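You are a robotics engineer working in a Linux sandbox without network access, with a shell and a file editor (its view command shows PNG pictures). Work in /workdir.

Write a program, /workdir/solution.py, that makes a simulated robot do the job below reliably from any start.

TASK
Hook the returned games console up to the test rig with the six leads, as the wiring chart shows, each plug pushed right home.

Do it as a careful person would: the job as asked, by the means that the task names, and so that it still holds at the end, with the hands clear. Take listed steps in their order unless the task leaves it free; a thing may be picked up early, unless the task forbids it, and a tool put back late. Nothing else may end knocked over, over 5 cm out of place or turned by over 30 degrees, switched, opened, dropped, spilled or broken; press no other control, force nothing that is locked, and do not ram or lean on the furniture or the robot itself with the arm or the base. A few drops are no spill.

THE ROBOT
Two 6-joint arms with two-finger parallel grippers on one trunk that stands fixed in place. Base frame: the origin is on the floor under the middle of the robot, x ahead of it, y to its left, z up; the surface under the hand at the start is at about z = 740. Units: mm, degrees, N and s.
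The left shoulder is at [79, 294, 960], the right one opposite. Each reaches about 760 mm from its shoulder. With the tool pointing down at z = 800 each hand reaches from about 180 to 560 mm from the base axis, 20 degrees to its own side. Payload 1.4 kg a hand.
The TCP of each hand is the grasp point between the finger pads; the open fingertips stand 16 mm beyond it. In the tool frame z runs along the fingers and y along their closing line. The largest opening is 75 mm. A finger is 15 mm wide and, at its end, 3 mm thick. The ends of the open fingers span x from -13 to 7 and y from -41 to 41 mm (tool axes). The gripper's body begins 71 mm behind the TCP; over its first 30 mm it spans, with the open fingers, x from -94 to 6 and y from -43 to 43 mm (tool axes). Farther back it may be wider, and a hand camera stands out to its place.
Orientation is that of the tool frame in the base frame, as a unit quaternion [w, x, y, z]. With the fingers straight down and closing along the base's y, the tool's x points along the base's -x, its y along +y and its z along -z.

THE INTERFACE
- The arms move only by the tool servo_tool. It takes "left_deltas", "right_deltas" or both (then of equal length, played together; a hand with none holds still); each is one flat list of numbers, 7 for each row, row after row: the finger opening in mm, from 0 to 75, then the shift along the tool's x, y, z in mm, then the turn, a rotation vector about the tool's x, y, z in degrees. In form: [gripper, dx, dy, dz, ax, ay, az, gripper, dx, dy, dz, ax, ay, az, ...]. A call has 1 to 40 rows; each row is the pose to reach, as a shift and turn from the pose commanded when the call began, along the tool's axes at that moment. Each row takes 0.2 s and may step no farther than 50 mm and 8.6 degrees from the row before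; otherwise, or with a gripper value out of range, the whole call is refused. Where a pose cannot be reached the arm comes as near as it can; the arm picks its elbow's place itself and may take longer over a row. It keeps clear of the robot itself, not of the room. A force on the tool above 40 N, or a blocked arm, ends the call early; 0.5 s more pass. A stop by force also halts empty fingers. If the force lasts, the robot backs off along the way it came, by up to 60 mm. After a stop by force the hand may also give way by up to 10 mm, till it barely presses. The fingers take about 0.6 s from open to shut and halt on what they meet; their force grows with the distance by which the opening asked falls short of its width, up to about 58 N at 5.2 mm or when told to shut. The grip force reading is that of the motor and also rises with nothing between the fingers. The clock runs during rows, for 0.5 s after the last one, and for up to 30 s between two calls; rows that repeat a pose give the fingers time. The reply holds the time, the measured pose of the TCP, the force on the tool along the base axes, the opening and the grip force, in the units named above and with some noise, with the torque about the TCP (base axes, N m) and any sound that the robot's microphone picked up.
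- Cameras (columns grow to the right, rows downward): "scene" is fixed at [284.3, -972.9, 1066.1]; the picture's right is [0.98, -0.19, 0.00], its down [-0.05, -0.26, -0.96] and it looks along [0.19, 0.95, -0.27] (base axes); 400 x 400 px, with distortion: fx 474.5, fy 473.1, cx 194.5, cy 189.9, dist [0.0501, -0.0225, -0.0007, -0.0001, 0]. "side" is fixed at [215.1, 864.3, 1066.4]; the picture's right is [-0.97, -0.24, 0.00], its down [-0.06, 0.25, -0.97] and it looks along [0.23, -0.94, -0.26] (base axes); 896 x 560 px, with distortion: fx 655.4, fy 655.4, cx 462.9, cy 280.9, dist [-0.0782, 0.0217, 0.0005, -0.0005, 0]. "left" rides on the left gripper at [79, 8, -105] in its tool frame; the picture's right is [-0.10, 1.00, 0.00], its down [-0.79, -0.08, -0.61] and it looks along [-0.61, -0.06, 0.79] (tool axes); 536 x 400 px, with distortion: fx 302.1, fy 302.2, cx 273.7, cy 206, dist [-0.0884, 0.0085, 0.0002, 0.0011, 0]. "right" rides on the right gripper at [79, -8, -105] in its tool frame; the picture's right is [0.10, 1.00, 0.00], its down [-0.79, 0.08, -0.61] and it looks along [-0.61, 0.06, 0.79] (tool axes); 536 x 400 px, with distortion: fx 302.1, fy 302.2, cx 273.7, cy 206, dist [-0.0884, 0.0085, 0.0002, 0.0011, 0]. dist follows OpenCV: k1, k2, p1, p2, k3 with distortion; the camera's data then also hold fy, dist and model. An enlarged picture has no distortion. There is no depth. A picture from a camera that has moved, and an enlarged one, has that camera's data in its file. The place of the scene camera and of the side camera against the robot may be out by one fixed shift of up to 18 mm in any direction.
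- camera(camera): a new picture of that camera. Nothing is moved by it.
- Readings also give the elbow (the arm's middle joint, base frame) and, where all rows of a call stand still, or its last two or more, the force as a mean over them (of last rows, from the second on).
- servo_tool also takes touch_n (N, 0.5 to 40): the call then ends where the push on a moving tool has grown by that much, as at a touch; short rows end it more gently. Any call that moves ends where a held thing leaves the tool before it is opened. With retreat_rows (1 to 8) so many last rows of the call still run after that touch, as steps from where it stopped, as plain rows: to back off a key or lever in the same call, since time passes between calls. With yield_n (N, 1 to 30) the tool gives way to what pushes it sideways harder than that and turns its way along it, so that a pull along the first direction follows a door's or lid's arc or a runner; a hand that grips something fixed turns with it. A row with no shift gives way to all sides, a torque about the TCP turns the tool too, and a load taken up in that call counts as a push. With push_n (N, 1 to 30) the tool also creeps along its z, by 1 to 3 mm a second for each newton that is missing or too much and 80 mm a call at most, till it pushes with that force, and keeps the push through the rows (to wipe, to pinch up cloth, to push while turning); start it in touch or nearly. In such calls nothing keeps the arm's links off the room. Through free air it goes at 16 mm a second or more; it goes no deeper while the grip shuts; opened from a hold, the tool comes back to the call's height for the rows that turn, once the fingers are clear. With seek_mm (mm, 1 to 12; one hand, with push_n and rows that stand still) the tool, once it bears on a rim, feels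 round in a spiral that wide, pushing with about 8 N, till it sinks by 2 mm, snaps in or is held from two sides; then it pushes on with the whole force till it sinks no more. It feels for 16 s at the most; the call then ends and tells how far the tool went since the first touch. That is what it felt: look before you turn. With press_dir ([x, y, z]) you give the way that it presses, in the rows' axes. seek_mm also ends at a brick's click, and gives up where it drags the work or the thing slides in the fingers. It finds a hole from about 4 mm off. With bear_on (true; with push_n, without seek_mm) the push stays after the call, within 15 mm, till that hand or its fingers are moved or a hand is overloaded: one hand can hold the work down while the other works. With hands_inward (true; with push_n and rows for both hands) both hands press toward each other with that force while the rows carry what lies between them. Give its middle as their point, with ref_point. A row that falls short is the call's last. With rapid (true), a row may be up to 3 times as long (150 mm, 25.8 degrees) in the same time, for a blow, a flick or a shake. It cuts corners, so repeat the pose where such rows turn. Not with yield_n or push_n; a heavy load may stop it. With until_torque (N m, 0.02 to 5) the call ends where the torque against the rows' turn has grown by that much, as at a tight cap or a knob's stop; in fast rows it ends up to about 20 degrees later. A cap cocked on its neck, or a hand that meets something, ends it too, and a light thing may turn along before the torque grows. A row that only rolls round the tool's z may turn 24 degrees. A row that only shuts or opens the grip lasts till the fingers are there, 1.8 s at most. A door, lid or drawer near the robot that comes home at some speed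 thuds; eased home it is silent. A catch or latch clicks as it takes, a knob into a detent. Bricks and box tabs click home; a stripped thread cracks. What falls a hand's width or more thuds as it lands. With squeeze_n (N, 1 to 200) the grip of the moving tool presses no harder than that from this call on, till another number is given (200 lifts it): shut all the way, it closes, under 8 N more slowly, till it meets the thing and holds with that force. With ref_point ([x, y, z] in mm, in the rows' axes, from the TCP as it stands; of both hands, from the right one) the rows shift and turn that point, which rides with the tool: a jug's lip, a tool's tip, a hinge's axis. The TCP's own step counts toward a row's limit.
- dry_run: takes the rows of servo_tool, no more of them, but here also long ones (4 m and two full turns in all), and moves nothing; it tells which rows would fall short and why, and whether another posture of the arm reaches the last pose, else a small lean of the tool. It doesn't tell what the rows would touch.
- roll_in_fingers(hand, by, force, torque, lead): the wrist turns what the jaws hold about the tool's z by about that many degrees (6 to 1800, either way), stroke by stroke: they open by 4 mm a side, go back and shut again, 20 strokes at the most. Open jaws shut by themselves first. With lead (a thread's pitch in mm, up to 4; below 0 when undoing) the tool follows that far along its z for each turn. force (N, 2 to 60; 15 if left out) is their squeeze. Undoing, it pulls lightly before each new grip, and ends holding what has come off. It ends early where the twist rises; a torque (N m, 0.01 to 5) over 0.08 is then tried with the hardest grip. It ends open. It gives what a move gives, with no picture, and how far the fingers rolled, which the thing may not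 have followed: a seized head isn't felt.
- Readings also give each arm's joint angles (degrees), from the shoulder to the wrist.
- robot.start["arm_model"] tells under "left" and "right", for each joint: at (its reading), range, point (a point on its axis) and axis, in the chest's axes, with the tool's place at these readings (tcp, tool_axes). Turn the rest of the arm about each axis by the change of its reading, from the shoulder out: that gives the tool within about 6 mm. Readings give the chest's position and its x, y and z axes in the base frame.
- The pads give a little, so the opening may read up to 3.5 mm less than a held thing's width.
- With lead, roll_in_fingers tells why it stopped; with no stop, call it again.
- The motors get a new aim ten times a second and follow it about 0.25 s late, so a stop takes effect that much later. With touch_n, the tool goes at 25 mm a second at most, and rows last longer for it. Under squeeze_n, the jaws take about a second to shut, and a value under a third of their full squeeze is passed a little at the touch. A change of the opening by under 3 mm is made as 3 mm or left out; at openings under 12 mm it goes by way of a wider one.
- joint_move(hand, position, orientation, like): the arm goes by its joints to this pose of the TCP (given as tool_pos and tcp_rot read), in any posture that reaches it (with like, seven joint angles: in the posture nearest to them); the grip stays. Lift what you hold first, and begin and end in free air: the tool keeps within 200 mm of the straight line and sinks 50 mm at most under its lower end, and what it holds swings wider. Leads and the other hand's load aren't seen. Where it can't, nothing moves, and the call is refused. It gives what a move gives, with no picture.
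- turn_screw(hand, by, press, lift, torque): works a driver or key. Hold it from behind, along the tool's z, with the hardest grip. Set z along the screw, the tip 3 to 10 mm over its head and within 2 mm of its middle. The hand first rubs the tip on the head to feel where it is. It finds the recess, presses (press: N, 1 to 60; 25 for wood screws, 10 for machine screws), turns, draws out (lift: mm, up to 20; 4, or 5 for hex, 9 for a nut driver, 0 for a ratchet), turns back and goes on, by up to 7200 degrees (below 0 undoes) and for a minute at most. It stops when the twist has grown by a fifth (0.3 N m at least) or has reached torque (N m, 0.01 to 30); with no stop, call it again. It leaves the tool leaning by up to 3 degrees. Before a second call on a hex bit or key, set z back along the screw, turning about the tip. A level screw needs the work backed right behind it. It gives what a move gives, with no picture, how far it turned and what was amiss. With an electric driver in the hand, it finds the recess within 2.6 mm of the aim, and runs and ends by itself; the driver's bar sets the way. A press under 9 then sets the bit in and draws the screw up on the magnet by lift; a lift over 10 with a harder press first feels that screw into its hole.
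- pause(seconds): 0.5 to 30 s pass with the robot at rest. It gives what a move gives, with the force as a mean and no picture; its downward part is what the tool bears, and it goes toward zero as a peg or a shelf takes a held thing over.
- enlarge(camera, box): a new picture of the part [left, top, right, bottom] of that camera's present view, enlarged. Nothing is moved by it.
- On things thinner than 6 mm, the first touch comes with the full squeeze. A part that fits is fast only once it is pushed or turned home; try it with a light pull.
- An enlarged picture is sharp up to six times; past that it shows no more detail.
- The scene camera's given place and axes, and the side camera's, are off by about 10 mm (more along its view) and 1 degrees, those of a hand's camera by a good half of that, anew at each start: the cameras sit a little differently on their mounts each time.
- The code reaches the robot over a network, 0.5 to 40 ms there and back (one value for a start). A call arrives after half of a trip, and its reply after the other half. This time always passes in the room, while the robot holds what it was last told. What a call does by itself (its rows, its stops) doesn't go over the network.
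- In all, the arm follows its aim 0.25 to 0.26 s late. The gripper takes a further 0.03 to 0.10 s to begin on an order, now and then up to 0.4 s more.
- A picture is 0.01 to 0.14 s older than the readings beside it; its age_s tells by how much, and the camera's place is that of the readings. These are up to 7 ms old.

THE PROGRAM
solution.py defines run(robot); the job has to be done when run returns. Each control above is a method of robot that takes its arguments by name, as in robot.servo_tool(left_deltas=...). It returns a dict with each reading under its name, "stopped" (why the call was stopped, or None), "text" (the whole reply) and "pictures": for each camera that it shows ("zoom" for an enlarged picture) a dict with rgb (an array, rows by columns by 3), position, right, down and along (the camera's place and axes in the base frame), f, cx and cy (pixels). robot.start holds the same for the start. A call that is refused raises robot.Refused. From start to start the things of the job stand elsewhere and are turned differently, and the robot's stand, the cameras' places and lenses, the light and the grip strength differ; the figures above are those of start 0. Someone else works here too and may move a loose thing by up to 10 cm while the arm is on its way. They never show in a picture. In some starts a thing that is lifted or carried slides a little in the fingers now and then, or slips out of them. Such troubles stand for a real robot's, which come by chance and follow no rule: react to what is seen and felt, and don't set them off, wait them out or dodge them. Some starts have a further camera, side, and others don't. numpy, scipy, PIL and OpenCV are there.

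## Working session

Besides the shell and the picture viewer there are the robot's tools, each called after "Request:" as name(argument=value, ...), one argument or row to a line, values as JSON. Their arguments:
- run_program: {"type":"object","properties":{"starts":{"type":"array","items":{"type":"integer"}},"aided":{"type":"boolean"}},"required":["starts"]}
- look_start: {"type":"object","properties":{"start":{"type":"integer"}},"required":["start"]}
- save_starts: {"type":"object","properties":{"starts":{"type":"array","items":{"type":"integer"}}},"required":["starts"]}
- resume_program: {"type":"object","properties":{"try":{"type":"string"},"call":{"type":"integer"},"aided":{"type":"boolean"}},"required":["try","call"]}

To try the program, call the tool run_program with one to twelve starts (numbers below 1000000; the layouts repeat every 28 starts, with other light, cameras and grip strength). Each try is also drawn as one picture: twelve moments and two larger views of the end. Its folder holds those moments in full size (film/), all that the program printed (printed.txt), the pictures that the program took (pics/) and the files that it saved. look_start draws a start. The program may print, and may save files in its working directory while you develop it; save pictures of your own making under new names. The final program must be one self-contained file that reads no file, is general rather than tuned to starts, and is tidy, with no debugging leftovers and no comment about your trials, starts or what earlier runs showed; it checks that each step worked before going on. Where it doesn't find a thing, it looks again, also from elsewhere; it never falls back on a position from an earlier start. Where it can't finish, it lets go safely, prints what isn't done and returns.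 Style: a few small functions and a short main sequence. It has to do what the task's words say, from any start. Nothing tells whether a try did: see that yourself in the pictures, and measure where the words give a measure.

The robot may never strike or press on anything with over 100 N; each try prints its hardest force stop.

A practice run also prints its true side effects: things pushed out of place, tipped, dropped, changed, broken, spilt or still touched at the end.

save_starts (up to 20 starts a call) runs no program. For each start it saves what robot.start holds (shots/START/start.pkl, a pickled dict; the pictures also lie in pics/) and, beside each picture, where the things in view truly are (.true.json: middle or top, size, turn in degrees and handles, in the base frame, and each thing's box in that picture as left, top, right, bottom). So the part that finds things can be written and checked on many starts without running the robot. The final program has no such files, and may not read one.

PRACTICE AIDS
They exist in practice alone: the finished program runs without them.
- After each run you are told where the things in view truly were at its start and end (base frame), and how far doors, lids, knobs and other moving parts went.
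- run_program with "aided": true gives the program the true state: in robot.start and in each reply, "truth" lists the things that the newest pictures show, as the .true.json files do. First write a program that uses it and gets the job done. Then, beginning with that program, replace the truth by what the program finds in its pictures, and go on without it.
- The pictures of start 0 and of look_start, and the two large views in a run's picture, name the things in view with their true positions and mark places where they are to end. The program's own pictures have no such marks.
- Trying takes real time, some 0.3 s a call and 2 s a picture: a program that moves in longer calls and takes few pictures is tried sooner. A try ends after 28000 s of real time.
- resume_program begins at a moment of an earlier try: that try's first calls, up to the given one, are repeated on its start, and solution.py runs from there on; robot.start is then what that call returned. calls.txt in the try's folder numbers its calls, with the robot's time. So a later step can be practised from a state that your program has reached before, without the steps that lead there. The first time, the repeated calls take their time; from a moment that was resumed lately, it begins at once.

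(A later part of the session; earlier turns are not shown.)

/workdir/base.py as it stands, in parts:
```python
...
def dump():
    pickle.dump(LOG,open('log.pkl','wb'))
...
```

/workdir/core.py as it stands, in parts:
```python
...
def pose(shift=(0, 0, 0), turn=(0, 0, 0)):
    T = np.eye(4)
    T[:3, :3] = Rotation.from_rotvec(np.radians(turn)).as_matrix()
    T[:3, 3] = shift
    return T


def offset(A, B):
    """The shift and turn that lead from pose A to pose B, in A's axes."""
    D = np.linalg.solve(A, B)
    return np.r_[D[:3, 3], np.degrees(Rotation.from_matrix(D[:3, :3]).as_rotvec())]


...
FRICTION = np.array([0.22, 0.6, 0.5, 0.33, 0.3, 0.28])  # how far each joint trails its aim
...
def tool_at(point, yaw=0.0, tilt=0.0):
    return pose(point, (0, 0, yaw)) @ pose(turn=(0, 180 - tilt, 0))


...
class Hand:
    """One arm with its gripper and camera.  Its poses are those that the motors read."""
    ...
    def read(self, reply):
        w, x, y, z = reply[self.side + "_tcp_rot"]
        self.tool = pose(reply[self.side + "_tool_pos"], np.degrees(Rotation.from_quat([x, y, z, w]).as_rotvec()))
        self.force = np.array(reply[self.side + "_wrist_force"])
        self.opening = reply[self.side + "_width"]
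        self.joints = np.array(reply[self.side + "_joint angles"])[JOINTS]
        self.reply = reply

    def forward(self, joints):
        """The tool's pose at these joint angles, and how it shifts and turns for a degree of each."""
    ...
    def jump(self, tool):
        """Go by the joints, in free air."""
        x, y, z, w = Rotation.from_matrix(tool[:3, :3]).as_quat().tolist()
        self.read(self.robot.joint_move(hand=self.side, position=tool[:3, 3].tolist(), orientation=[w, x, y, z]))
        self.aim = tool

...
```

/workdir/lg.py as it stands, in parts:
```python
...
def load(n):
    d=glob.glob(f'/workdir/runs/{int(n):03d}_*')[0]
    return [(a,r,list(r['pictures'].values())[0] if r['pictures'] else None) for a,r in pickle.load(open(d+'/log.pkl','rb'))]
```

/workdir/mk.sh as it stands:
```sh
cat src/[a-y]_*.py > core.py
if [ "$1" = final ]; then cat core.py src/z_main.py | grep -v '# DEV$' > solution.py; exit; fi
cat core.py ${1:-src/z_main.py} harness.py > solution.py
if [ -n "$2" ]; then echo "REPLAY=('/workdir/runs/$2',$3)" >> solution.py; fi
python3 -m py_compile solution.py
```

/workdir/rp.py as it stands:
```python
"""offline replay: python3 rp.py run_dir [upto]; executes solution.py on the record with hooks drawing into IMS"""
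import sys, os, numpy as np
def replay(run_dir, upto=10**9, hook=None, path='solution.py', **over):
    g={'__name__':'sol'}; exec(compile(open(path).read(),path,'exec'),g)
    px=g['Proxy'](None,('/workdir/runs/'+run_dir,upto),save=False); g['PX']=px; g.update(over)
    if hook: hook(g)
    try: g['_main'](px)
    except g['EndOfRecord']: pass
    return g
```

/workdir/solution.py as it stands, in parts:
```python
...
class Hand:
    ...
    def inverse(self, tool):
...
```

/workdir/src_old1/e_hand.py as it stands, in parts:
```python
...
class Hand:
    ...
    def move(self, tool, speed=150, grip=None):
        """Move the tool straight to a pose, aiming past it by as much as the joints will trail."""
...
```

```bash
cd /workdir && awk '/== red VIDEO$/{f=1} f{print} /FAILED plug/{if(f)exit}' runs/020_start0/log.txt | cut -d' ' -f1,3- | cut -c1-120 | sed -n '14,100p'
```

```text
[62 line [-2.1 -1.9 -5.5 0.4 -0.6 0. ]
[63 face [0.1 4.1 -0.3 -1. -0.7 2.4] 19 0
[64 line [-0.4 0.7 0. -0.2 0.2 0.1]
[65 face [0.1 0.5 -0.1 0. -0.1 0. ] 19 0
[66 line [1.2 0.5 -0.7 -0. 0.3 -0.1]
[67 line [-0.1 -0.4 1.1 0.2 -0.2 -0.4]
[68 line [-0.1 0.3 0.2 0.1 0. 0.3]
[69 face [-0.4 -0.1 -0.3 0. -0.1 -0.1] 20 1
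[70 held [-1.4 -0.4 0. -5.3 1.5 -0.4] 0.84 w -1.1
[70 at [-8.5 0.2 0.1 0.1 0.1 -0.2] [[492., 24., 776., 1., 89.])]
[71 line [4. 2. 5. -0.5 0.6 -0. ]
[72 line [1.9 0.9 2.2 -0.1 0.3 0.1]
[73 line [-0.5 0.4 -1.3 -0.1 0.2 0.3]
[74 line [-1.2 -1.8 -1.5 0.1 -0.4 -0.4]
[75 touch [3.9 -3.6 15.7 -0.3 -0.5 -0.3] [-8.5 2.9 1.2]
[76 face [1.5 1.8 0.2 0.1 -0.2 0.2] 20 1
[76 TOUCH red [2.4 -5.4 15.5 -0.4 -0.3 -0.5] [[503., 19., 790., 0., 89.])]
[78 line [-0.7 -0.5 -1.2 0.3 -0.2 0.3]
[79 line [-1.6 -0.7 -1.9 0.2 -0.2 -0.1]
[80 line [-1.3 1.2 -2.5 -0.4 -0.2 -0.1]
[81 line [-1.9 -1. 0.2 0.1 -0.2 -0.2]
[82 face [-1.4 -1.4 -0.2 -0. 0.1 -0.2] 19 0
[83 line [0.8 1.7 2.4 -0.2 0.1 -0. ]
[84 line [1.8 0.5 2.6 0.1 0.3 -0.1]
[85 line [3.2 -0.1 2.1 -0.2 0.3 0.3]
[86 line [-0.8 -0.4 -0.4 0. 0.3 -0.1]
[86 at [-7.5 -0.4 0.6 -0.1 0.3 0. ] [[495., 24., 774., 1., 89.])]
[87 peck [0.8 -2.5 5.6 0. 0.8 -0.3] [-6.1 2.7 1.1] None
[88 PECK (0, 0) [2.4 -2. 6.2 0.2 0.9 -0.4] [-3.8 -0.3 1. ] None
[90 line [1.4 0.9 0.8 -0.3 -0.1 0. ]
[91 line [-1.8 -0.1 -1.2 0. -0.3 -0.2]
[92 line [-1.5 -0.8 -1. 0.3 -0.2 0.1]
[93 line [-1.3 -1. -1.1 0.2 -0.2 -0.1]
[94 face [-0.3 -1.2 0.4 -0. -0.1 -0.2] 19 0
[95 line [0.2 0.8 -0.5 0. 0.1 0.1]
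[96 line [-0.1 -0.3 -1.2 -0.1 -0. 0. ]
[97 line [0.1 -0.1 0.2 -0. -0.2 -0.1]
[97 at [-7.9 0. -1.3 -0. -0.2 0.1] [[495., 24., 773., 1., 89.])]
[98 peck [1.3 -1.7 -0.5 0.1 0.9 -0.5] [-5.5 3.4 0.1] None
[99 PECK (0, -1.2) [2.8 -0.5 -0. 0.4 1.5 -0.5] [-10.2 3.6 0.3] None
[101 line [2.7 1.6 2.6 -0. 0.6 -0. ]
[102 line [1.1 1. 1.6 -0.1 0.3 0.1]
[103 line [-0.4 -0.5 -0.4 -0. 0.1 -0. ]
[104 line [-0.9 -0.4 -0.3 -0. -0.4 -0.1]
[105 face [-0.1 -0.6 -0.1 -0. 0. -0.1] 19 0
[106 line [-0.7 0.4 -0.5 0.1 -0.1 0. ]
[107 line [0.2 0.2 -0.9 0.1 0.1 0.2]
[108 line [-4. -3.3 -3.8 0.4 -0.4 -0.1]
[109 line [-0.6 -0.2 -0.1 0. -0.3 -0.2]
[109 at [-7.4 -0.1 1.7 -0.1 -0.3 0.2] [[495., 23., 776., 1., 90.])]
[110 peck [1.2 -0.4 -0.5 0.5 0.8 -0.2] [-4.8 2.7 0.1] None
[111 PECK (0, 1.2) [3.1 1.6 0.1 0.6 1. -0.4] [-6.3 1.7 1.3] None
[113 line [6.8 3. 5.3 -0.4 0.7 0.3]
[114 line [0.3 -0.4 0.5 -0.1 0.1 -0.2]
[115 line [0.2 0.1 0.7 0. 0.1 0.3]
[116 line [0.2 0.2 -1.9 0. -0.3 -0.2]
[117 face [0.4 0.4 0.3 0. -0.1 -0. ] 19 0
[118 line [-6.2 -2.3 -4.7 0.4 -0.6 -0.2]
[119 line [-0.9 -0.8 -0.7 -0. -0.1 0. ]
[120 line [1.8 0.3 1.8 -0.2 0.1 -0.2]
[121 line [1.3 1.2 1.4 -0.1 0.1 0.1]
[121 at [-8.6 2.4 -1.8 0.2 0.1 -0. ] [[494., 25., 773., 1., 90.])]
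[122 peck [1.1 0.7 1.7 0. 1.3 -0.5] [-7. 2.8 0.2] None
[123 PECK (1.2, 0) [2.5 1.5 2. 0.3 1.3 -0.4] [-7.4 1.4 0.6] None
[125 line [2.2 1.7 2.2 -0.1 0.6 0.3]
[126 line [0.6 -0.4 0.4 -0.1 0.3 -0.2]
[127 line [-0.1 0.1 0.6 0.2 -0. 0.1]
[128 line [0.7 -0.6 -0.1 -0. -0.2 0. ]
[129 face [-0.5 -0.7 0.3 0. 0. -0.1] 20 1
[129 at [-8.2 -1.2 -0.4 -0. -0.2 0. ] [[495., 23., 774., 2., 87.])]
[130 peck [2. -3.7 5.6 0.1 0.8 -0.3] [-6.7 2.1 0.1] None
[131 PECK (-1.2, 0) [3.4 -3. 5.9 0.2 0.8 -0.3] [-8.6 1.7 0.5] None
[133 line [-0.9 0.4 -1.4 -0.1 -0.2 0. ]
[134 line [-1.4 -0.2 -1.5 -0. -0.3 -0.1]
[135 line [-1.2 -0.9 -1.3 0.3 -0.3 -0.1]
[136 line [-1.1 -0.1 -1.3 0.1 -0.2 -0.2]
[137 face [0.7 1.5 -0.6 -0. 0.1 0.1] 19 0
[138 line [-1.7 -1.7 -0.9 0.1 -0.3 -0. ]
[139 line [1.7 0.3 0.1 -0.3 0.3 0.1]
[140 line [0.6 0.2 0. -0.1 0.1 0.1]
[141 line [-0.8 -0.3 0.7 0.3 0.1 -0.2]
[141 at [-7. -0.4 -2.7 -0.3 0.1 0. ] [[496., 23., 772., 2., 87.])]
[142 peck [1.9 0.2 -0.8 0.6 1.3 -0.6] [-9.4 3.4 -0.3] None
[143 PECK (0, -2.4) [3.2 0.4 -0.2 0.5 1.1 -0.6] [-7.2 1.5 2.8] None
[145 line [2.4 2.4 4.1 -0. 0.3 0.1]
[146 line [-0.2 1. 0.7 -0.3 0.2 0.1]
[147 line [1.7 -1.3 -0.2 -0.2 -0.2 0.3]
```

```bash
cd /workdir && cat > t12.py <<'E'
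from rp import *
import sys
def hook(g):
    H=g['Hand']; old=H.send
    def send(self,*a,**k):
        q0=self.inverse(self.tool); a0=self.inverse(self.aim)
        r=old(self,*a,**k); n=g['PX'].n
        if int(sys.argv[2])<=n<=int(sys.argv[3]):
            np.set_printoptions(precision=2,suppress=True,linewidth=200,sign=' ')
            q=self.inverse(self.tool); aim=self.inverse(self.aim); first=a[0][0] if isinstance(a[0],tuple) else a[0]
            print(n,'run',(aim-self.inverse(first)).round(1),'lag',(aim-q),'dq',q-q0)
        if n>int(sys.argv[3]): raise g['EndOfRecord']()
        return r
    H.send=send
replay(sys.argv[1],hook=hook,path=f'runs/{sys.argv[1]}/solution.py')
E
python3 t12.py 020_start0 77 124
```

```text
77 run [ 0.  0.  0.  0.  0.  0.] lag [-0.   -1.17  0.39 -0.58  0.22  0.31] dq [ 0.23 -0.65  4.44 -2.42  0.11  0.14]
78 run [-0.6  1.4 -1.7  0.9 -0.8 -0.8] lag [-0.18  0.16 -0.78  0.3   0.03 -0.07] dq [-0.09  0.04  0.31 -1.46  0.09  0.11]
79 run [-0.6  1.4 -1.7  0.9 -0.8 -0.8] lag [-0.17  0.44 -0.77  0.32  0.11 -0.05] dq [-0.03  0.04 -0.32  0.31  0.05  0.31]
80 run [-0.6  1.4 -1.7  0.9 -0.8 -0.8] lag [-0.19  0.81 -0.81 -0.06 -0.31 -0.14] dq [ 0.04 -0.1   0.04  0.4   0.5   0.1 ]
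81 run [-0.6  1.4 -1.7  0.9 -0.8 -0.8] lag [-0.15  0.59 -0.3  -0.11 -0.33 -0.21] dq [-0.06  0.59 -0.54 -0.32 -0.39 -0.02]
83 run [-0.6  1.4 -1.7  0.9 -0.8 -0.8] lag [-0.01  0.41 -0.56  0.22 -0.4  -0.12] dq [ 0.07 -0.05  0.81 -0.33 -0.03 -0.11]
84 run [-0.6  1.4 -1.7  0.9 -0.8 -0.8] lag [ 0.1   0.18 -0.84  0.59 -0.08 -0.15] dq [ 0.04  0.04  0.02 -0.05 -0.39  0.11]
85 run [-0.6  1.4 -1.7  0.9 -0.8 -0.8] lag [-0.09 -0.14 -0.96  0.62 -0.18 -0.09] dq [ 0.3   0.09 -0.15  0.35  0.42 -0.09]
86 run [-0.6  1.4 -1.7  0.9 -0.8 -0.8] lag [-0.02 -0.39 -0.25 -0.03  0.04 -0.14] dq [-0.27 -0.07 -0.83  0.68 -0.31  0.11]
87 run [ 0.  0. -0.  0.  0.  0.] lag [-0.6   0.85 -0.98 -1.26  0.34 -0.57] dq [-0.46  1.82 -4.79  3.23 -0.48 -0.7 ]
88 run [-0.  0.  0. -0. -0. -0.] lag [-1.25  0.08 -0.95 -6.68  2.59 -0.3 ] dq [-0.15  0.34 -0.82  0.6  -0.04 -0.25]
89 run [ 0.  0.  0.  0.  0.  0.] lag [ 0.43 -1.28  0.59 -0.23  0.4   0.39] dq [ 0.51 -2.25  6.84 -4.86  0.48  0.63]
90 run [-0.6  1.4 -1.7  0.9 -0.8 -0.8] lag [-0.1  -0.32 -0.68  0.21 -0.28 -0.24] dq [ 0.26 -0.11 -0.01 -0.07  0.58  0.37]
91 run [-0.6  1.4 -1.7  0.9 -0.8 -0.8] lag [-0.07 -0.12 -0.68  0.29 -0.42 -0.33] dq [-0.12 -0.14 -0.43  0.17 -0.18 -0.02]
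92 run [-0.6  1.4 -1.7  0.9 -0.8 -0.8] lag [-0.03  0.04 -0.68  0.48 -0.25 -0.1 ] dq [-0.    0.03  0.   -0.11 -0.31 -0.31]
93 run [-0.6  1.4 -1.7  0.9 -0.8 -0.8] lag [-0.07  0.14 -0.54  0.48 -0.24 -0.17] dq [ 0.07  0.07 -0.14  0.18  0.16  0.29]
95 run [-0.6  1.4 -1.7  0.9 -0.8 -0.8] lag [-0.    0.28 -0.7   0.43 -0.15 -0.02] dq [ 0.01 -0.08  0.29  0.03 -0.1  -0.3 ]
96 run [-0.6  1.4 -1.7  0.9 -0.8 -0.8] lag [-0.1   0.38 -0.6   0.14 -0.31 -0.11] dq [ 0.17  0.05 -0.27  0.22  0.25  0.24]
97 run [-0.6  1.4 -1.7  0.9 -0.8 -0.8] lag [-0.16  0.5  -0.93  0.53 -0.5  -0.23] dq [-0.04 -0.02  0.44 -0.67  0.04  0.04]
98 run [-0.  0.  0. -0.  0. -0.] lag [-0.61  1.18 -1.73 -0.19 -0.08 -0.28] dq [-0.73  2.73 -5.74  3.77 -1.02 -1.16]
99 run [-0.  0. -0.  0. -0. -0.] lag [-1.15  0.03 -0.85 -6.53  2.35 -0.1 ] dq [-0.27  0.71 -1.67  1.53 -0.22 -0.16]
100 run [ 0.  0.  0.  0.  0.  0.] lag [ 0.31 -0.9   0.2  -0.25  0.48  0.29] dq [ 0.74 -2.66  7.31 -4.69  0.16  0.94]
101 run [-0.6  1.4 -1.7  0.9 -0.8 -0.8] lag [-0.    0.22 -1.15  0.56 -0.14 -0.2 ] dq [ 0.04 -0.61 -0.18  0.15  0.52  0.22]
102 run [-0.6  1.4 -1.7  0.9 -0.8 -0.8] lag [ 0.09 -0.08 -1.    0.37 -0.01 -0.06] dq [ 0.06  0.01 -0.37  0.21  0.23 -0.12]
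103 run [-0.6  1.4 -1.7  0.9 -0.8 -0.8] lag [ 0.08 -0.23 -0.56 -0.03  0.04 -0.1 ] dq [ 0.11 -0.14 -0.29  0.22  0.09  0.18]
104 run [-0.6  1.4 -1.7  0.9 -0.8 -0.8] lag [ 0.02 -0.12 -0.68  0.25 -0.22 -0.2 ] dq [ 0.05 -0.26  0.56 -0.68  0.3   0.07]
106 run [-0.6  1.4 -1.7  0.9 -0.8 -0.8] lag [ 0.08  0.06 -0.88  0.45 -0.22 -0.06] dq [-0.08 -0.03  0.01  0.09 -0.29 -0.25]
107 run [-0.6  1.4 -1.7  0.9 -0.8 -0.8] lag [ 0.09  0.21 -0.97  0.36 -0.08  0.1 ] dq [ 0.05  0.03 -0.11  0.29 -0.14 -0.02]
108 run [-0.6  1.4 -1.7  0.9 -0.8 -0.8] lag [-0.02  0.31  0.01 -0.22 -0.01 -0.02] dq [ 0.12  0.06 -1.08  0.48  0.07  0.28]
109 run [-0.6  1.4 -1.7  0.9 -0.8 -0.8] lag [-0.04  0.43 -0.19  0.08 -0.14 -0.15] dq [-0.1  -0.03  1.18 -0.87  0.2   0.02]
110 run [ 0. -0.  0.  0.  0.  0.] lag [-0.53  0.94 -1.24 -0.38 -0.15 -0.46] dq [-0.64  2.93 -5.37  3.4  -0.52 -0.9 ]
111 run [ 0. -0.  0. -0.  0.  0.] lag [-1.    0.23 -1.29 -5.8   2.25  0.07] dq [-0.34  0.28 -0.74  0.61 -0.18 -0.52]
112 run [-0.  0.  0. -0.  0.  0.] lag [ 0.26 -0.99  0.33 -0.01  0.28  0.36] dq [ 0.95 -2.39  6.76 -4.2   0.25  1.04]
113 run [-0.6  1.4 -1.7  0.9 -0.8 -0.8] lag [-0.02  0.13 -1.33  0.73 -0.04 -0.07] dq [-0.11 -0.44  0.7  -0.55  0.19  0.06]
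114 run [-0.6  1.4 -1.7  0.9 -0.8 -0.8] lag [-0.06 -0.1  -1.02  0.49 -0.07 -0.29] dq [ 0.05 -0.08 -1.46  0.9   0.12  0.3 ]
115 run [-0.6  1.4 -1.7  0.9 -0.8 -0.8] lag [-0.04 -0.29 -0.82  0.39 -0.   -0.  ] dq [-0.05 -0.05  0.12 -0.14 -0.1  -0.51]
116 run [-0.6  1.4 -1.7  0.9 -0.8 -0.8] lag [-0.13  0.27 -1.52  0.75 -0.16 -0.21] dq [ 0.1  -0.74  0.9  -0.45  0.23  0.49]
118 run [-0.6  1.4 -1.7  0.9 -0.8 -0.8] lag [-0.09  0.6  -0.64  0.31 -0.16 -0.15] dq [-0.17  0.18 -1.53  0.7  -0.1  -0.35]
119 run [-0.6  1.4 -1.7  0.9 -0.8 -0.8] lag [-0.14  0.5  -0.21  0.   -0.22 -0.15] dq [ 0.1   0.44  0.45 -0.12  0.06  0.06]
120 run [-0.6  1.4 -1.7  0.9 -0.8 -0.8] lag [-0.2   0.35 -0.48  0.26 -0.36 -0.4 ] dq [ 0.01  0.05  0.71 -0.57  0.08  0.26]
121 run [-0.6  1.4 -1.7  0.9 -0.8 -0.8] lag [-0.16  0.33 -0.86  0.54 -0.43 -0.33] dq [-0.1  -0.13  0.1  -0.02 -0.08 -0.33]
122 run [-0. -0.  0.  0.  0. -0.] lag [-0.42  1.12 -1.52 -0.63  0.32 -0.33] dq [-0.83  2.48 -5.91  4.09 -1.21 -1.  ]
123 run [ 0. -0. -0.  0.  0. -0.] lag [-1.12  0.39 -1.68 -5.89  2.37 -0.2 ] dq [-0.09  0.29 -0.64  0.45  0.16 -0.11]
124 run [ 0.  0. -0. -0.  0.  0.] lag [ 0.26 -0.96 -0.09  0.06  0.39  0.34] dq [ 0.81 -2.24  6.76 -4.35  0.27  0.78]
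```

```bash
cd /workdir && cat > e14.py <<'E'
def run(robot):
    h = Hand(robot, 'left'); T = tool_at([480, 50, 850], 0, 25); h.jump(tool_at([400, 100, 870], 0, 10)); h.send(T)
    q0 = h.inverse(T); way = q0 - h.inverse(pose((-5, 0, 0)) @ T); sg = np.sign(way); D = {}
    rng = np.random.default_rng(0)
    def play(qs):
        rows = [float(v) for q in qs for v in (75, *offset(h.aim, h.forward(q)[0]))]
        h.read(robot.servo_tool(left_deltas=rows)); h.aim = h.forward(qs[-1])[0]
        return qs[-1] - h.inverse(h.tool)
    def ramp(a, b, n): return list(np.linspace(a, b, n + 1)[1:])
    q = q0 - 3 * sg; play([q]); L = []
    for k in range(30):
        q = q + 0.15 * sg; L.append(play([q]))
    D['stairs'] = np.array(L)
    h.read(robot.pause(seconds=3)); D['creep'] = np.array([L[-1], q - h.inverse(h.tool)])
    for amp, wait, n in ((2, 0, 2), (2, 2, 5), (2, 2, 12), (3, 2, 8), (3, 2, 20), (1.5, 3, 8)):
        L = []
        for k in range(7):
            g = q0 + rng.normal(0, 0.3, 6); b = g - amp * sg * np.array([.5, 1, 1, .7, .6, .6])
            L.append(play(ramp(q, b, 2) + [b] * wait + ramp(b, g, n))); q = g
        D[amp, wait, n] = np.array(L)
    for half, n, a in ((1, 12, 2), (2, 10, 1.6), (1, 24, 3), (1, 24, 1.5)):
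        L = []
        for k in range(7):
            g = q0 + rng.normal(0, 0.5, 6)
            L.append(play([g + a * FRICTION * (1 - i / n) * (-1) ** i for i in range(n) for _ in range(half)] + [g])); q = g
        D['dither', half, n, a] = np.array(L)
    pickle.dump((D, h.forward(q0)[1], sg), open('D.pkl', 'wb'))
E
sh mk.sh e14.py; cat > t13.py <<'E'
import pickle,glob,sys,numpy as np
np.set_printoptions(precision=2,suppress=True,linewidth=200,sign=' ')
for d in sorted(glob.glob(f'runs/{sys.argv[1]}_*')):
    D,J,sg=pickle.load(open(d+'/D.pkl','rb')); print(d,sg)
    for k,L in D.items():
        if k=='stairs': print((L*sg).T[:,::1].round(2)[[1,2,3]]); L=L[12:]
        if k=='creep': print('creep',L[1]-L[0]); continue
        print(k,'mean',(L*sg).mean(0),'sd',L.std(0),'xyz',(L@J[:3].T).std(0))
E
```

```text
(no output)
```

Request:
run_program(
  starts=[0,8],
)

```text
start 0: the program ran to its end; ended at 215 s after 91 calls; force stops 0; side effects: none; picture: runs/021_start0/film.png
truly, at the start (base frame, mm): black lead middle [297.0, 97.0, 742.0]; black plug middle [279.0, 305.0, 746.0], turned 5.0 degrees; black plug middle [314.0, -110.0, 746.0], turned -175.0 degrees; red lead middle [497.0, 212.0, 742.0]; red plug middle [499.0, 419.0, 746.0], turned -1.0 degrees; red plug middle [495.0, 4.0, 746.0], turned 179.0 degrees; green lead middle [389.0, 202.0, 743.0]; green plug middle [384.0, 370.0, 746.0], turned 1.0 degrees; green plug middle [393.0, 34.0, 746.0], turned -179.0 degrees; white lead middle [349.0, -189.0, 742.0]; white plug middle [354.0, -26.0, 745.0], turned 1.0 degrees; white plug middle [327.0, -351.0, 745.0], turned 169.0 degrees; blue lead middle [467.0, -307.0, 742.0]; blue plug middle [451.0, -99.0, 745.0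], turned 4.0 degrees; blue plug middle [483.0, -515.0, 745.0], turned -176.0 degrees; yellow lead middle [384.0, -291.0, 742.0]
truly, at the end (base frame, mm): black lead middle [297.0, 97.0, 742.0]; black plug middle [279.0, 305.0, 746.0], turned 5.0 degrees; black plug middle [314.0, -110.0, 746.0], turned -175.0 degrees; red lead middle [497.0, 212.0, 742.0]; red plug middle [499.0, 419.0, 746.0], turned -1.0 degrees; red plug middle [495.0, 4.0, 746.0], turned 179.0 degrees; green lead middle [389.0, 202.0, 743.0]; green plug middle [384.0, 370.0, 746.0], turned 1.0 degrees; green plug middle [393.0, 34.0, 746.0], turned -179.0 degrees; white lead middle [349.0, -189.0, 742.0]; white plug middle [354.0, -26.0, 745.0], turned 1.0 degrees; white plug middle [327.0, -351.0, 745.0], turned 169.0 degrees; blue lead middle [467.0, -307.0, 742.0]; blue plug middle [451.0, -99.0, 745.0], turned 4.0 degrees; blue plug middle [483.0, -515.0, 745.0], turned -176.0 degrees; yellow lead middle [384.0, -291.0, 742.0]
REFUSED servo_tool row 2 steps farther than a row can; nothing moved
Traceback (most recent call last):
  File "solution.py", line 872, in run
    try: _main(PX)
         ~~~~~^^^^
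  File "solution.py", line 808, in run
    L.append(play([g + a * FRICTION * (1 - i / n) * (-1) ** i for i in range(n) for _ in range(half)] + [g])); q = g
             ~~~~^^^^^^^^^^^^^^^^^^^^^^^^^^^^^^^^^^^^^^^^^^^^^^^^^^^^^^^^^^^^^^^^^^^^^^^^^^^^^^^^^^^^^^^^^^^
  File "solution.py", line 790, in play
    h.read(robot.servo_tool(left_deltas=rows)); h.aim = h.forward(qs[-1])[0]
           ~~~~~~~~~~~~~~~~^^^^^^^^^^^^^^^^^^
  File "solution.py", line 853, in call
    try: r = getattr(self.r, name)(**kw)
             ~~~~~~~~~~~~~~~~~~~~~^^^^^^
Refused: row 2 steps farther than a row can; nothing moved

start 8: the program ran to its end; ended at 215 s after 91 calls; force stops 0; side effects: none; picture: runs/021_start8/film.png
truly, at the start (base frame, mm): black lead middle [339.0, 107.0, 742.0]; black plug middle [379.0, 312.0, 746.0], turned -11.0 degrees; black plug middle [298.0, -98.0, 746.0], turned 169.0 degrees; red lead middle [480.0, 202.0, 742.0]; red plug middle [480.0, 410.0, 746.0], turned 0.0 degrees; red plug middle [480.0, -5.0, 746.0], turned -180.0 degrees; green lead middle [407.0, 211.0, 743.0]; green plug middle [427.0, 378.0, 746.0], turned -7.0 degrees; green plug middle [386.0, 44.0, 746.0], turned 173.0 degrees; white lead middle [360.0, -206.0, 742.0]; white plug middle [344.0, -44.0, 745.0], turned 6.0 degrees; white plug middle [365.0, -370.0, 745.0], turned 178.0 degrees; blue lead middle [506.0, -348.0, 742.0]; blue plug middle [481.0, -141.0, 745.0], turned 7.0 degrees; blue plug middle [532.0, -555.0, 745.0], turned -173.0 degrees; yellow lead middle [406.0, -291.0, 742.0]
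truly, at the end (base frame, mm): black lead middle [339.0, 107.0, 742.0]; black plug middle [379.0, 312.0, 746.0], turned -11.0 degrees; black plug middle [298.0, -98.0, 746.0], turned 169.0 degrees; red lead middle [480.0, 202.0, 742.0]; red plug middle [480.0, 410.0, 746.0], turned 0.0 degrees; red plug middle [480.0, -5.0, 746.0], turned -180.0 degrees; green lead middle [407.0, 211.0, 743.0]; green plug middle [427.0, 378.0, 746.0], turned -7.0 degrees; green plug middle [386.0, 44.0, 746.0], turned 173.0 degrees; white lead middle [360.0, -206.0, 742.0]; white plug middle [344.0, -44.0, 745.0], turned 6.0 degrees; white plug middle [365.0, -370.0, 745.0], turned 178.0 degrees; blue lead middle [506.0, -348.0, 742.0]; blue plug middle [481.0, -141.0, 745.0], turned 7.0 degrees; blue plug middle [532.0, -555.0, 745.0], turned -173.0 degrees; yellow lead middle [406.0, -291.0, 742.0]
REFUSED servo_tool row 2 steps farther than a row can; nothing moved
Traceback (most recent call last):
  File "solution.py", line 872, in run
    try: _main(PX)
         ~~~~~^^^^
  File "solution.py", line 808, in run
    L.append(play([g + a * FRICTION * (1 - i / n) * (-1) ** i for i in range(n) for _ in range(half)] + [g])); q = g
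             ~~~~^^^^^^^^^^^^^^^^^^^^^^^^^^^^^^^^^^^^^^^^^^^^^^^^^^^^^^^^^^^^^^^^^^^^^^^^^^^^^^^^^^^^^^^^^^^
  File "solution.py", line 790, in play
    h.read(robot.servo_tool(left_deltas=rows)); h.aim = h.forward(qs[-1])[0]
           ~~~~~~~~~~~~~~~~^^^^^^^^^^^^^^^^^^
  File "solution.py", line 853, in call
    try: r = getattr(self.r, name)(**kw)
             ~~~~~~~~~~~~~~~~~~~~~^^^^^^
Refused: row 2 steps farther than a row can; nothing moved
```

```bash
cd /workdir && python3 t13.py 021
```

```text
Traceback (most recent call last):
  File "/workdir/t13.py", line 4, in <module>
    D,J,sg=pickle.load(open(d+'/D.pkl','rb')); print(d,sg)
                       ~~~~^^^^^^^^^^^^^^^^^
FileNotFoundError: [Errno 2] No such file or directory: 'runs/021_start0/D.pkl'
```

```bash
cd /workdir && python3 - <<'E'
s=open('e14.py').read()
s=s.replace("((1, 12, 2), (2, 10, 1.6), (1, 24, 3), (1, 24, 1.5))","((1, 12, 2), (2, 10, 1.6))")
open('e14b.py','w').write(s)
E
sh mk.sh e14b.py; python3 - <<'E'
from rp import *
import shutil
for d in ('021_start0','021_start8'):
    replay(d); shutil.move('D.pkl',f'runs/{d}/D.pkl')
E
python3 t13.py 021
```

```text
runs/021_start0 [-1.  1. -1.  1. -1. -1.]
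[[-0.83 -0.68 -0.64 -0.49 -0.32 -0.08  0.13  0.26  0.26  0.37  0.59  0.67  0.81  0.74  0.8   0.95  1.06  0.67  0.9   1.07  0.86  0.96  0.9   1.03  0.75  0.93  1.07  0.99  1.12  0.94]
 [ 0.19  0.38  0.39  0.49  0.64  0.84  1.01  1.15  0.67  0.62  0.95  0.64  0.78  0.44  0.51  0.77  0.95  0.5   0.81  0.98  0.82  0.92  1.02  1.13  0.63  0.91  1.05  0.86  0.98  0.85]
 [ 0.17  0.37  0.34  0.36  0.5   0.62  0.75  0.9   0.2   0.2   0.54  0.23  0.38 -0.08  0.02  0.27  0.48  0.07  0.32  0.49  0.28  0.45  0.63  0.77  0.29  0.55  0.7   0.23  0.38  0.29]]
stairs mean [ 0.29  0.92  0.83  0.36  0.48  0.38] sd [ 0.09  0.13  0.19  0.22  0.2   0.13] xyz [ 0.32  0.29  0.51]
creep [ 0.03 -0.04  0.09 -0.05  0.01  0.03]
(2, 0, 2) mean [ 0.23  0.74  1.12  0.52  0.29  0.28] sd [ 0.13  0.18  0.24  0.24  0.18  0.12] xyz [ 0.92  0.94  1.95]
(2, 2, 5) mean [ 0.28  0.94  1.03  0.52  0.38  0.36] sd [ 0.1   0.11  0.26  0.24  0.22  0.1 ] xyz [ 0.53  0.8   0.78]
(2, 2, 12) mean [ 0.27  0.87  0.95  0.41  0.4   0.31] sd [ 0.04  0.16  0.26  0.21  0.07  0.15] xyz [ 0.37  0.56  0.62]
(3, 2, 8) mean [ 0.26  1.08  1.17  0.78  0.46  0.33] sd [ 0.07  0.15  0.21  0.18  0.16  0.1 ] xyz [ 0.49  0.31  0.5 ]
(3, 2, 20) mean [ 0.31  1.    1.1   0.57  0.52  0.44] sd [ 0.07  0.2   0.3   0.25  0.17  0.1 ] xyz [ 0.37  0.21  0.56]
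(1.5, 3, 8) mean [ 0.24  0.75  1.17  0.55  0.36  0.32] sd [ 0.09  0.34  0.34  0.2   0.19  0.12] xyz [ 0.65  0.97  2.41]
('dither', 1, 12, 2) mean [-0.03  0.11  0.54  0.28 -0.02  0.02] sd [ 0.13  0.18  0.33  0.21  0.12  0.12] xyz [ 1.02  0.91  1.15]
('dither', 2, 10, 1.6) mean [-0.02  0.    0.58  0.24 -0.05  0.06] sd [ 0.07  0.23  0.09  0.14  0.07  0.07] xyz [ 0.67  0.67  1.77]
runs/021_start8 [-1.  1. -1.  1. -1. -1.]
[[-1.3  -0.75 -0.68 -0.53 -0.29 -0.16 -0.06  0.13  0.26  0.4   0.39  0.56  0.65  0.71  0.69  0.93  1.    0.96  0.96  0.84  0.67  0.86  0.87  1.02  1.12  1.26  1.    1.04  1.06  1.02]
 [-0.56  0.02  0.14  0.23  0.13  0.28  0.32  0.56  0.51  0.65  0.19  0.3   0.37  0.44  0.43  0.75  0.86  0.92  0.95  0.7   0.33  0.61  0.69  0.81  0.95  1.08  0.98  0.97  0.92  0.91]
 [-0.56 -0.04  0.09  0.15 -0.24 -0.07 -0.03  0.2   0.02  0.18 -0.01  0.12  0.2   0.04  0.05  0.39  0.52  0.49  0.5   0.27  0.04  0.36  0.17  0.31  0.45  0.53  0.54  0.55  0.59  0.48]]
stairs mean [ 0.26  0.93  0.76  0.36  0.46  0.31] sd [ 0.07  0.16  0.23  0.19  0.13  0.09] xyz [ 0.46  0.38  0.5 ]
creep [-0.   -0.14  0.23 -0.24 -0.04 -0.01]
(2, 0, 2) mean [ 0.19  0.89  1.16  0.72  0.27  0.31] sd [ 0.06  0.11  0.13  0.17  0.08  0.12] xyz [ 0.46  0.63  1.19]
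(2, 2, 5) mean [ 0.24  0.97  1.02  0.65  0.27  0.27] sd [ 0.1   0.13  0.27  0.2   0.19  0.12] xyz [ 0.68  0.43  0.36]
(2, 2, 12) mean [ 0.26  1.01  1.08  0.63  0.49  0.34] sd [ 0.06  0.21  0.26  0.24  0.16  0.08] xyz [ 0.4   0.5   0.74]
(3, 2, 8) mean [ 0.23  1.04  1.16  0.82  0.44  0.36] sd [ 0.05  0.12  0.23  0.16  0.1   0.11] xyz [ 0.27  0.45  0.66]
(3, 2, 20) mean [ 0.21  1.01  1.06  0.64  0.32  0.3 ] sd [ 0.09  0.14  0.21  0.26  0.17  0.12] xyz [ 0.47  0.61  0.55]
(1.5, 3, 8) mean [ 0.17  0.76  0.95  0.51  0.17  0.31] sd [ 0.04  0.23  0.21  0.16  0.07  0.14] xyz [ 0.59  0.48  1.78]
('dither', 1, 12, 2) mean [-0.02  0.06  0.5   0.19 -0.02  0.07] sd [ 0.04  0.16  0.12  0.11  0.06  0.08] xyz [ 0.34  0.33  1.07]
('dither', 2, 10, 1.6) mean [-0.04 -0.02  0.43  0.25 -0.02  0.  ] sd [ 0.06  0.22  0.2   0.1   0.04  0.08] xyz [ 0.7   0.65  1.59]
```

```bash
cd /workdir && for r in 020_start8 020_start0; do grep -E ' peck| PECK| push|HOME' runs/$r/log.txt | grep -B7 HOME | cut -d' ' -f1,3- | sed 's/stopped in.*/BLK/' | cut -c1-100 | awk '/peck/{b=$0;next} /PECK/{b=b"\n"$0;next} /push/{if(b)print b; b=""; print} /HOME/{print}'; done
```

```text
[93 peck [0.9 0.5 -0.4 -0.2 1.2 0.3] [-5.5 -2.3 1.9] None
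[94 PECK (0, -1.2) [3.7 -1.7 0.3 -0.5 1.1 0.2] [-8.9 -1.3 1. ] None
[95 push 10 [5.6 -1.6 0.4 -0.4 0.8 0.1] [-5.9 -0.6 2.2] None None
[96 push 16 [17.4 -5.2 1.2 -0.2 -1.4 -0.9] [-4.4 -1.4 -0.6] None None
[97 push 22 [19.2 -5.5 1.4 -0.3 -1.6 -0.9] [-4. -1.1 -2.1] snap None
[99 HOME blue True 22 [8.4 -0.2 0.2 -0.1 -1.4 -3. ] [[515., -108., 773., 2., 91.])]
[153 peck [1.1 -0.4 1.1 0.1 1.4 -0.2] [-6.3 -0.5 1.8] None
[154 PECK (0, -1.2) [4.2 0.7 2. 0.2 1. -0.1] [-9.3 1.5 1.7] None
[155 push 10 [6.4 0.6 2.2 0.1 0.6 -0.1] [-4.8 0.3 1.7] None None
[156 push 16 [10.5 0.6 2.3 -0.2 -0.2 -0.3] [-2.6 -0.5 1.4] snap None
[158 HOME blue True 16 [9. -0.4 1.3 -0. 0.1 -0.5] [[519., -355., 774., 0., 90.])]
[280 peck [0.9 0.6 -0.1 0.7 1.1 -0.4] [-5.2 2.3 0.2] None
[281 PECK (0, 2.4) [3.7 1.7 0.9 0.9 1.3 -0.3] [-1.8 -1.5 2.1] None
[282 push 10 [18.3 7.4 1.6 0.6 -1.2 0.8] [2.5 -1.5 -0.2] None None
[283 push 16 [19.8 7.8 1.7 0.7 -1.4 0.7] [-1.4 -0.1 -1. ] None None
[284 push 22 [22.1 7.1 1.4 0.7 -2. 0.7] [-7. 4.4 -0.9] None None
[285 push 28 [23.2 9.2 1.5 -0.1 -1.6 0.4] [-4.8 0.6 -4.4] snap BLK
[287 HOME red True 28 [8.6 0.4 0.7 -0.3 -1.6 4.1] [[518., 35., 774., 4., 90.])]
[454 peck [2.6 1.3 -1.7 0.8 2.3 -0.5] [-6.6 4.5 1.7] None
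[455 PECK (0, -1.2) [4.5 2.6 -0.8 1. 2. -0.6] [-3.3 -2.6 2.5] None
[456 push 10 [11.7 2.9 0.5 0.5 0.5 -0.4] [-11. 2.9 0.6] None None
[457 push 16 [13.5 2.7 1.3 0.4 0.3 -0.6] [-1. -2.1 1. ] None None
[458 push 22 [15.8 2.7 0.8 0.2 -0.2 -0.3] [-7.8 2.9 1.4] snap None
[460 HOME green True 22 [13.1 0.2 0.6 -0.1 -0.3 -0.5] [[524., -10., 774., 0., 90.])]
[501 peck [3.9 1.4 -0.2 0.5 1.7 -0.1] [-7. 1. 2.2] None
[502 PECK (0, 0) [5.9 2.1 0.9 0.5 1.5 -0.1] [-8.9 0.5 1.6] None
[503 push 10 [10.1 2.1 1.4 0.4 0.7 -0.3] [-4.6 -1.6 1.1] None None
[504 push 16 [10.5 2.2 1.1 0.4 0.8 -0.5] [-7.7 0.6 -0.1] None None
[505 push 22 [10.5 1.8 1. 0.3 0.8 -0.8] [0.3 -0.6 -5. ] None BLK
[506 push 28 [14.7 2.3 1.8 -0.6 0. -0.4] [-1.7 0.6 -5.6] snap BLK
[508 HOME green True 28 [14.2 0.3 0.4 -0.8 0.3 -0.5] [[523., 187., 774., 0., 90.])]
[571 peck [1.4 0. -0. -0.4 1.6 0.2] [-5.4 -1.4 1.6] None
[572 PECK (0, 0) [3.8 -0.7 0.9 -0.4 1.3 0.2] [-6.7 -0.2 0.3] None
[573 push 10 [5.1 -1.1 0.9 -0.3 1.1 0. ] [-8.3 -0.9 1.6] None None
[574 push 16 [6.9 -0.8 0.8 -0.1 0.9 0.1] [-8.3 -1.3 2.4] None None
[575 push 22 [11. -0.6 1.8 -0.1 -0.2 -0.1] [-1.6 0.5 1. ] snap None
[577 HOME black True 22 [9.6 0. -0.1 -0.1 0.2 -0.1] [[519., 367., 774., 0., 90.])]
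[620 peck [1.5 0.9 0.2 0.7 1.7 -0. ] [-6.3 2.2 0.4] None
[621 PECK (0, 0) [4.8 1.7 1.1 0.7 1.3 -0. ] [-3.2 -0.4 2.1] None
[622 push 10 [6.4 1.7 1.3 0.6 1.1 0.1] [-5.9 1. 0.5] None None
[623 push 16 [7.6 1.6 1.6 0.6 0.9 -0.2] [1.4 -2.8 2.3] None None
[624 push 22 [11.5 2. 1.4 0.6 -0.1 -0.1] [-5.7 0.7 1.3] snap None
[626 HOME black True 22 [9.2 -0.2 0.6 0.3 0.2 -0.3] [[520., 82., 775., 0., 88.])]
[310 peck [3. -0. 0.1 0.6 2.1 -0.5] [-7.7 2.2 1.3] None
[311 PECK (0, 0) [4.3 0.9 1. 0.5 1.9 -0.4] [-9. 0.8 2.8] None
[312 push 10 [6.4 0.9 1.1 0.4 1.8 -0.3] [-3.9 0.1 1.5] None None
[313 push 16 [7.4 0.9 0.6 0.3 1.5 -0.2] [-6.2 0.1 2.1] None None
[314 push 22 [6.1 0.5 0.8 -0.2 1.9 -0.1] [0. 1.1 -3.7] None BLK
[315 push 28 [6.7 0.8 1. -0.4 1.6 -0.4] [-5.7 1.1 -4. ] None BLK
[316 push 34 [7.7 1.3 2.7 -0.6 0.5 -0.2] [-2.5 0.2 -8.1] None BLK
[318 HOME yellow False 34 [6. -1.2 -0.3 -0.4 1.1 -0.4] []
[383 peck [4.1 1. -4. 1.1 1.9 -0.3] [-6.2 4.8 1.5] None
[384 PECK (0, 1.2) [6.7 2. -3.1 1.1 1.6 -0.3] [-5.7 -1.1 2.2] None
[385 push 10 [9.4 1.8 -2.9 0.8 1.3 -0.2] [-7. 2.3 1. ] None None
[386 push 16 [14.5 3.5 -2.4 0.8 0.8 -0.5] [-5.7 3.1 -1.8] None None
[387 push 22 [14.6 3.5 -2.8 0.9 1.1 -0.4] [-11.4 7.5 -0.3] None None
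[388 push 28 [14. 3.5 -2.8 -0.5 2.2 -0.5] [-7. 4.8 -3.7] None BLK
[389 push 34 [13.8 4.7 -1.4 -1.3 1.3 -0.4] [-7.1 5. -5.1] None BLK
[391 HOME green False 34 [7.5 -0.7 -2.6 -0.5 0.8 0.6] [[517., -19., 773., 1., 93.])]
[458 peck [1.4 -0. 0.3 -0.2 1.7 -0. ] [-7.2 -1.1 2.9] None
[459 PECK (0, 0) [4.4 -0.4 1.4 -0.1 1.4 0. ] [-4.3 1.2 2.6] None
[460 push 10 [5.9 -0.3 1.2 -0.1 1.1 -0.1] [-6.3 -1.1 3.6] None None
[461 push 16 [9.7 -0.5 1.4 0.1 0.2 -0.5] [-4. -0.6 3.1] snap None
[463 HOME black True 16 [9.6 -0.3 0.4 0.2 0.5 -0.5] [[519., 367., 774., 0., 90.])]
[519 peck [2.3 0.3 0.3 0.7 1.4 -0.4] [-6.2 2.8 3.4] None
[520 PECK (0, 0) [4.7 0.9 0.9 0.6 1.3 -0.6] [-10.3 2.2 0.4] None
[521 push 10 [24.3 5.8 2. 0.1 -2.1 1. ] [-4.7 3.5 -2.8] None None
[522 push 16 [24.3 4.9 2.3 0.1 -2.3 1. ] [0.2 0.5 -3.1] None None
[523 push 22 [25.8 7.4 1.7 0.2 -2.5 1.1] [-6.6 4. -2.3] None None
[524 push 28 [26.6 8.6 1.4 -0.1 -2.1 1.2] [-1.2 0.6 -3.8] None BLK
[525 push 34 [27.1 8.9 2.8 -0.9 -3.1 -0.3] [-4.2 1.2 -6.1] None BLK
[527 HOME black False 34 [26.5 8.4 2.1 -0.7 -2.7 -0.4] [[515., 78., 773., 2., 91.])]
```

```bash
cd /workdir && sed -n '/== white USB 1/,/FAILED/p' runs/020_start0/log.txt | cut -d' ' -f1,3- | cut -c1-130; sed -n '/== black DC IN/,/held/p' runs/020_start0/log.txt | cut -d' ' -f1,3- | cut -c1-250; echo;  sed -n '/== white USB 1/,/FAILED/p;/== yellow NET IN/,/FAILED/p' runs/020_start8/log.txt | cut -d' ' -f1,3- | cut -c1-130
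```

```text
[396 == white USB 1
[396 hold (0, 0, 25, (99.0))
[399 plug [347. 11.8 742.2] [2.2 1. -2.8 1.8 -9.1 -1.3] 0.83
[399 hold (0, 0, 25, (99.0))
[400 line [-8.3 -10.5 -6.9 1.6 -1.2 -0.9]
[401 plug [345.9 7.4 744.3] [-4.4 1.1 2.1 2.2 -6.2 1. ] 0.91
[401 hold (0, 0, 25, (99.0))
[402 line [0.3 0.5 0.5 -0. 0.3 -0. ]
[403 plug [347. 8.8 744.3] [1.5 -1.1 -0.1 1.1 2.2 0.7] 0.8
[404 down [-2.1 1. 14.5]
[405 width -17.0
[408 white [(0.97, 339, 4, 89), (0.49, 523, -225, 130), (0.26, 485, -186, 170)]
[408 hold (0, 0, 25, (99.0))
[411 plug [341. 5.4 747.4] [0.5 -2.6 2.4 1.6 -4.1 -4.7] 0.9
[411 hold (0, 0, 25, (99.0))
[412 line [0.8 -0.9 -0.7 0.2 -0.1 0.1]
[413 plug [341.2 3.2 751.2] [-2.3 -0.2 3.9 1.3 5.1 -1.1] 0.77
[413 hold (0, 0, 25, (99.0))
[414 line [1. 0.2 0.5 -0.1 -0.1 -0.2]
[415 plug [342.3 -6.9 753.3] [-10.1 -1.3 2.1 0.5 -0.7 0.2] 0.81
[416 down [6.1 0.7 6.4]
[417 width -17.0
[418 FAILED pick
[465 == black DC IN
[467 black [(0.91, 303, 24, -105), (0.38, 585, -176, -85), (0.25, 581, -121, -85)]
[467 hold (0, 0, 25, (99.0))
[470 plug [314.9 26. 744. ] [2.3 0.6 -2.5 -1.8 -3.8 -0.6] 0.89
[470 hold (0, 0, 25, (99.0))
[471 line [3.2 8.6 14.1 0.3 2.2 -0.7]
[472 plug [313.5 26.6 745.2] [-0.4 -1.4 1.2 -1.3 -2.9 -0.1] 0.93
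[472 hold (0, 0, 25, (99.0))
[473 line [-4.6 8. 4.1 -0.1 0.2 -0. ]
[474 line [-4.2 8.1 3.7 -0.5 -0.6 0.1]
[475 plug [312.5 27.1 745.9] [-0.5 -1. 0.7 -1. -1.5 -0.7] 0.82
[476 down [6.4 7.7 14.2]
[477 width -13.0
[478 STOP None ["left hand out of reach, approached as far as the arm can: row 1 (row 1: the arm can't take that pose from this posture; short by 0.0 mm and 3.0 degrees)"]
[480 black [(0.8, 227, 75, -130)]
[480 hold (0, 0, 25, (99.0))
[483 plug [229.7 73.4 744.6] [-4.1 0.7 -1.9 0.5 -1. -1.2] 1.0
[483 hold (0, 0, 25, (99.0))
[484 STOP None ["left hand out of reach, approached as far as the arm can: row 3 (row 3: the arm would meet the robot's body; short by 11.0 mm and 1.0 degrees)"]
[484 line [6.6 -15.4 2. -0.7 -1.3 2.1]
[485 plug [228.2 71.8 745.1] [2.1 -0.3 0.5 1.8 -0.9 -0. ] 1.0
[485 hold (0, 0, 25, (99.0))
[486 STOP None ["left hand out of reach, approached as far as the arm can: row 5 (row 5: the arm would meet the robot's body; short by 6.0 mm and 1.0 degrees)"]
[486 line [-6.6 -19.2 3.4 4.3 -2.4 -0.8]
[487 line [-5.5 -6.9 5.5 2.1 -1.5 -1.5]
[488 plug [227. 72.3 745.5] [0.3 -1.3 0.4 0.8 -0.5 -0.2] 1.0
[489 down [3.8 -3.4 2.9]
[490 width -1.0
[492 held [-4. 0. -3.2 0. 0.4 0. ] [-0.4 0.2 -0. 0.4 -1.2 0.5] 0.98

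[161 == white USB 1
[161 hold (-18, 0, 25, (-23.0))
[164 plug [554.4 -255.5 745.3] [0.9 -3.6 0.3 1.5 -3.2 2.2] 0.55
[164 hold (18, 0, 25, (-35.0))
[165 line [-20.5 11.5 -12.7 -1.8 -2.9 0.6]
[166 plug [545.7 -260.7 749.3] [4.8 -8.9 4. 6.5 -0.4 3.4] 0.37
[166 hold (18, 0, 25, (-25.0))
[167 line [-21.7 20.8 -30.3 -2.7 -3.4 0.6]
[168 line [-21.6 20. -29. -2.9 -3. 0.6]
[169 plug [544.8 -264.9 747.4] [4.1 -1.2 -1.9 6.1 -3.5 -3.1] 0.47
[170 STOP stopped in row 7 (right hand): the force on the tool passed its limit at 41 N (the readings are from after the stop); th
[170 down [7.6 6. 63.7]
[171 width -17.0
[174 white [(1.31, 378, -385, -85), (0.57, 571, -451, 105), (0.44, 566, -235, 80), (0.29, 516, -197, -175)]
[174 hold (-12, 0, 25, (-45.0))
[177 plug [559.7 -250.7 768.3] [15.2 -8.1 23.3 3.1 -8.3 -8.5] 0.64
[177 hold (18, 0, 25, (-41.0))
[178 line [-23.6 21.2 19.6 -3.7 -3.5 5.3]
[179 plug [552.3 -255.2 764.1] [4.3 -7.5 -4.2 -0.7 -0.8 -2.7] 0.13
[179 FAILED pick
[511 == yellow NET IN
[511 hold (0, 0, 25, (99.0))
[514 plug [375.6 -533.3 743.1] [4.4 1.4 -3.9 0.1 -11.3 1.4] 0.95
[514 hold (0, 0, 25, (99.0))
[515 line [46.2 7.8 21.3 -1.8 7.3 -1.1]
[516 plug [373.3 -533.1 744.2] [-0. -2.3 1.1 0.3 -8.8 -0.3] 0.96
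[516 hold (0, 0, 25, (99.0))
[517 line [34.5 5.2 -0.2 -1.6 8.5 -1.8]
[518 line [33.4 4.7 -0.5 -2.3 8.6 -1.2]
[519 plug [372.7 -536.6 742.6] [3.6 -0.3 -1.6 2. 0.1 -0. ] 0.97
[520 down [-32.7 4.9 4.4]
[521 width -10.5
[524 yellow [(1.1, 373, -534, -90)]
[524 hold (0, 0, 25, (99.0))
[527 plug [371.5 -544.4 743.9] [3.6 1. -3.1 -0.1 -12.7 0. ] 0.96
[527 hold (0, 0, 25, (99.0))
[528 line [-2.5 5.5 12.2 -2.8 0.7 2.2]
[529 plug [366.9 -543.9 744.7] [-0.6 -4.5 0.7 -0.9 -11.8 -0.2] 0.96
[529 hold (0, 0, 25, (99.0))
[530 line [-8.7 15.5 0.1 -3.4 -0.8 1.8]
[531 line [-6.4 12.5 -0.5 -2.4 -1.4 1. ]
[532 plug [365.3 -542. 746.2] [-1.8 -1.6 1.5 2.6 -9.6 -1.6] 0.95
[533 down [8.2 13.5 17.1]
[534 width -16.0
[535 STOP None ["right hand out of reach, approached as far as the arm can: row 1 (row 1: the arm can't take that pose from this p
[535 FAILED pick
```

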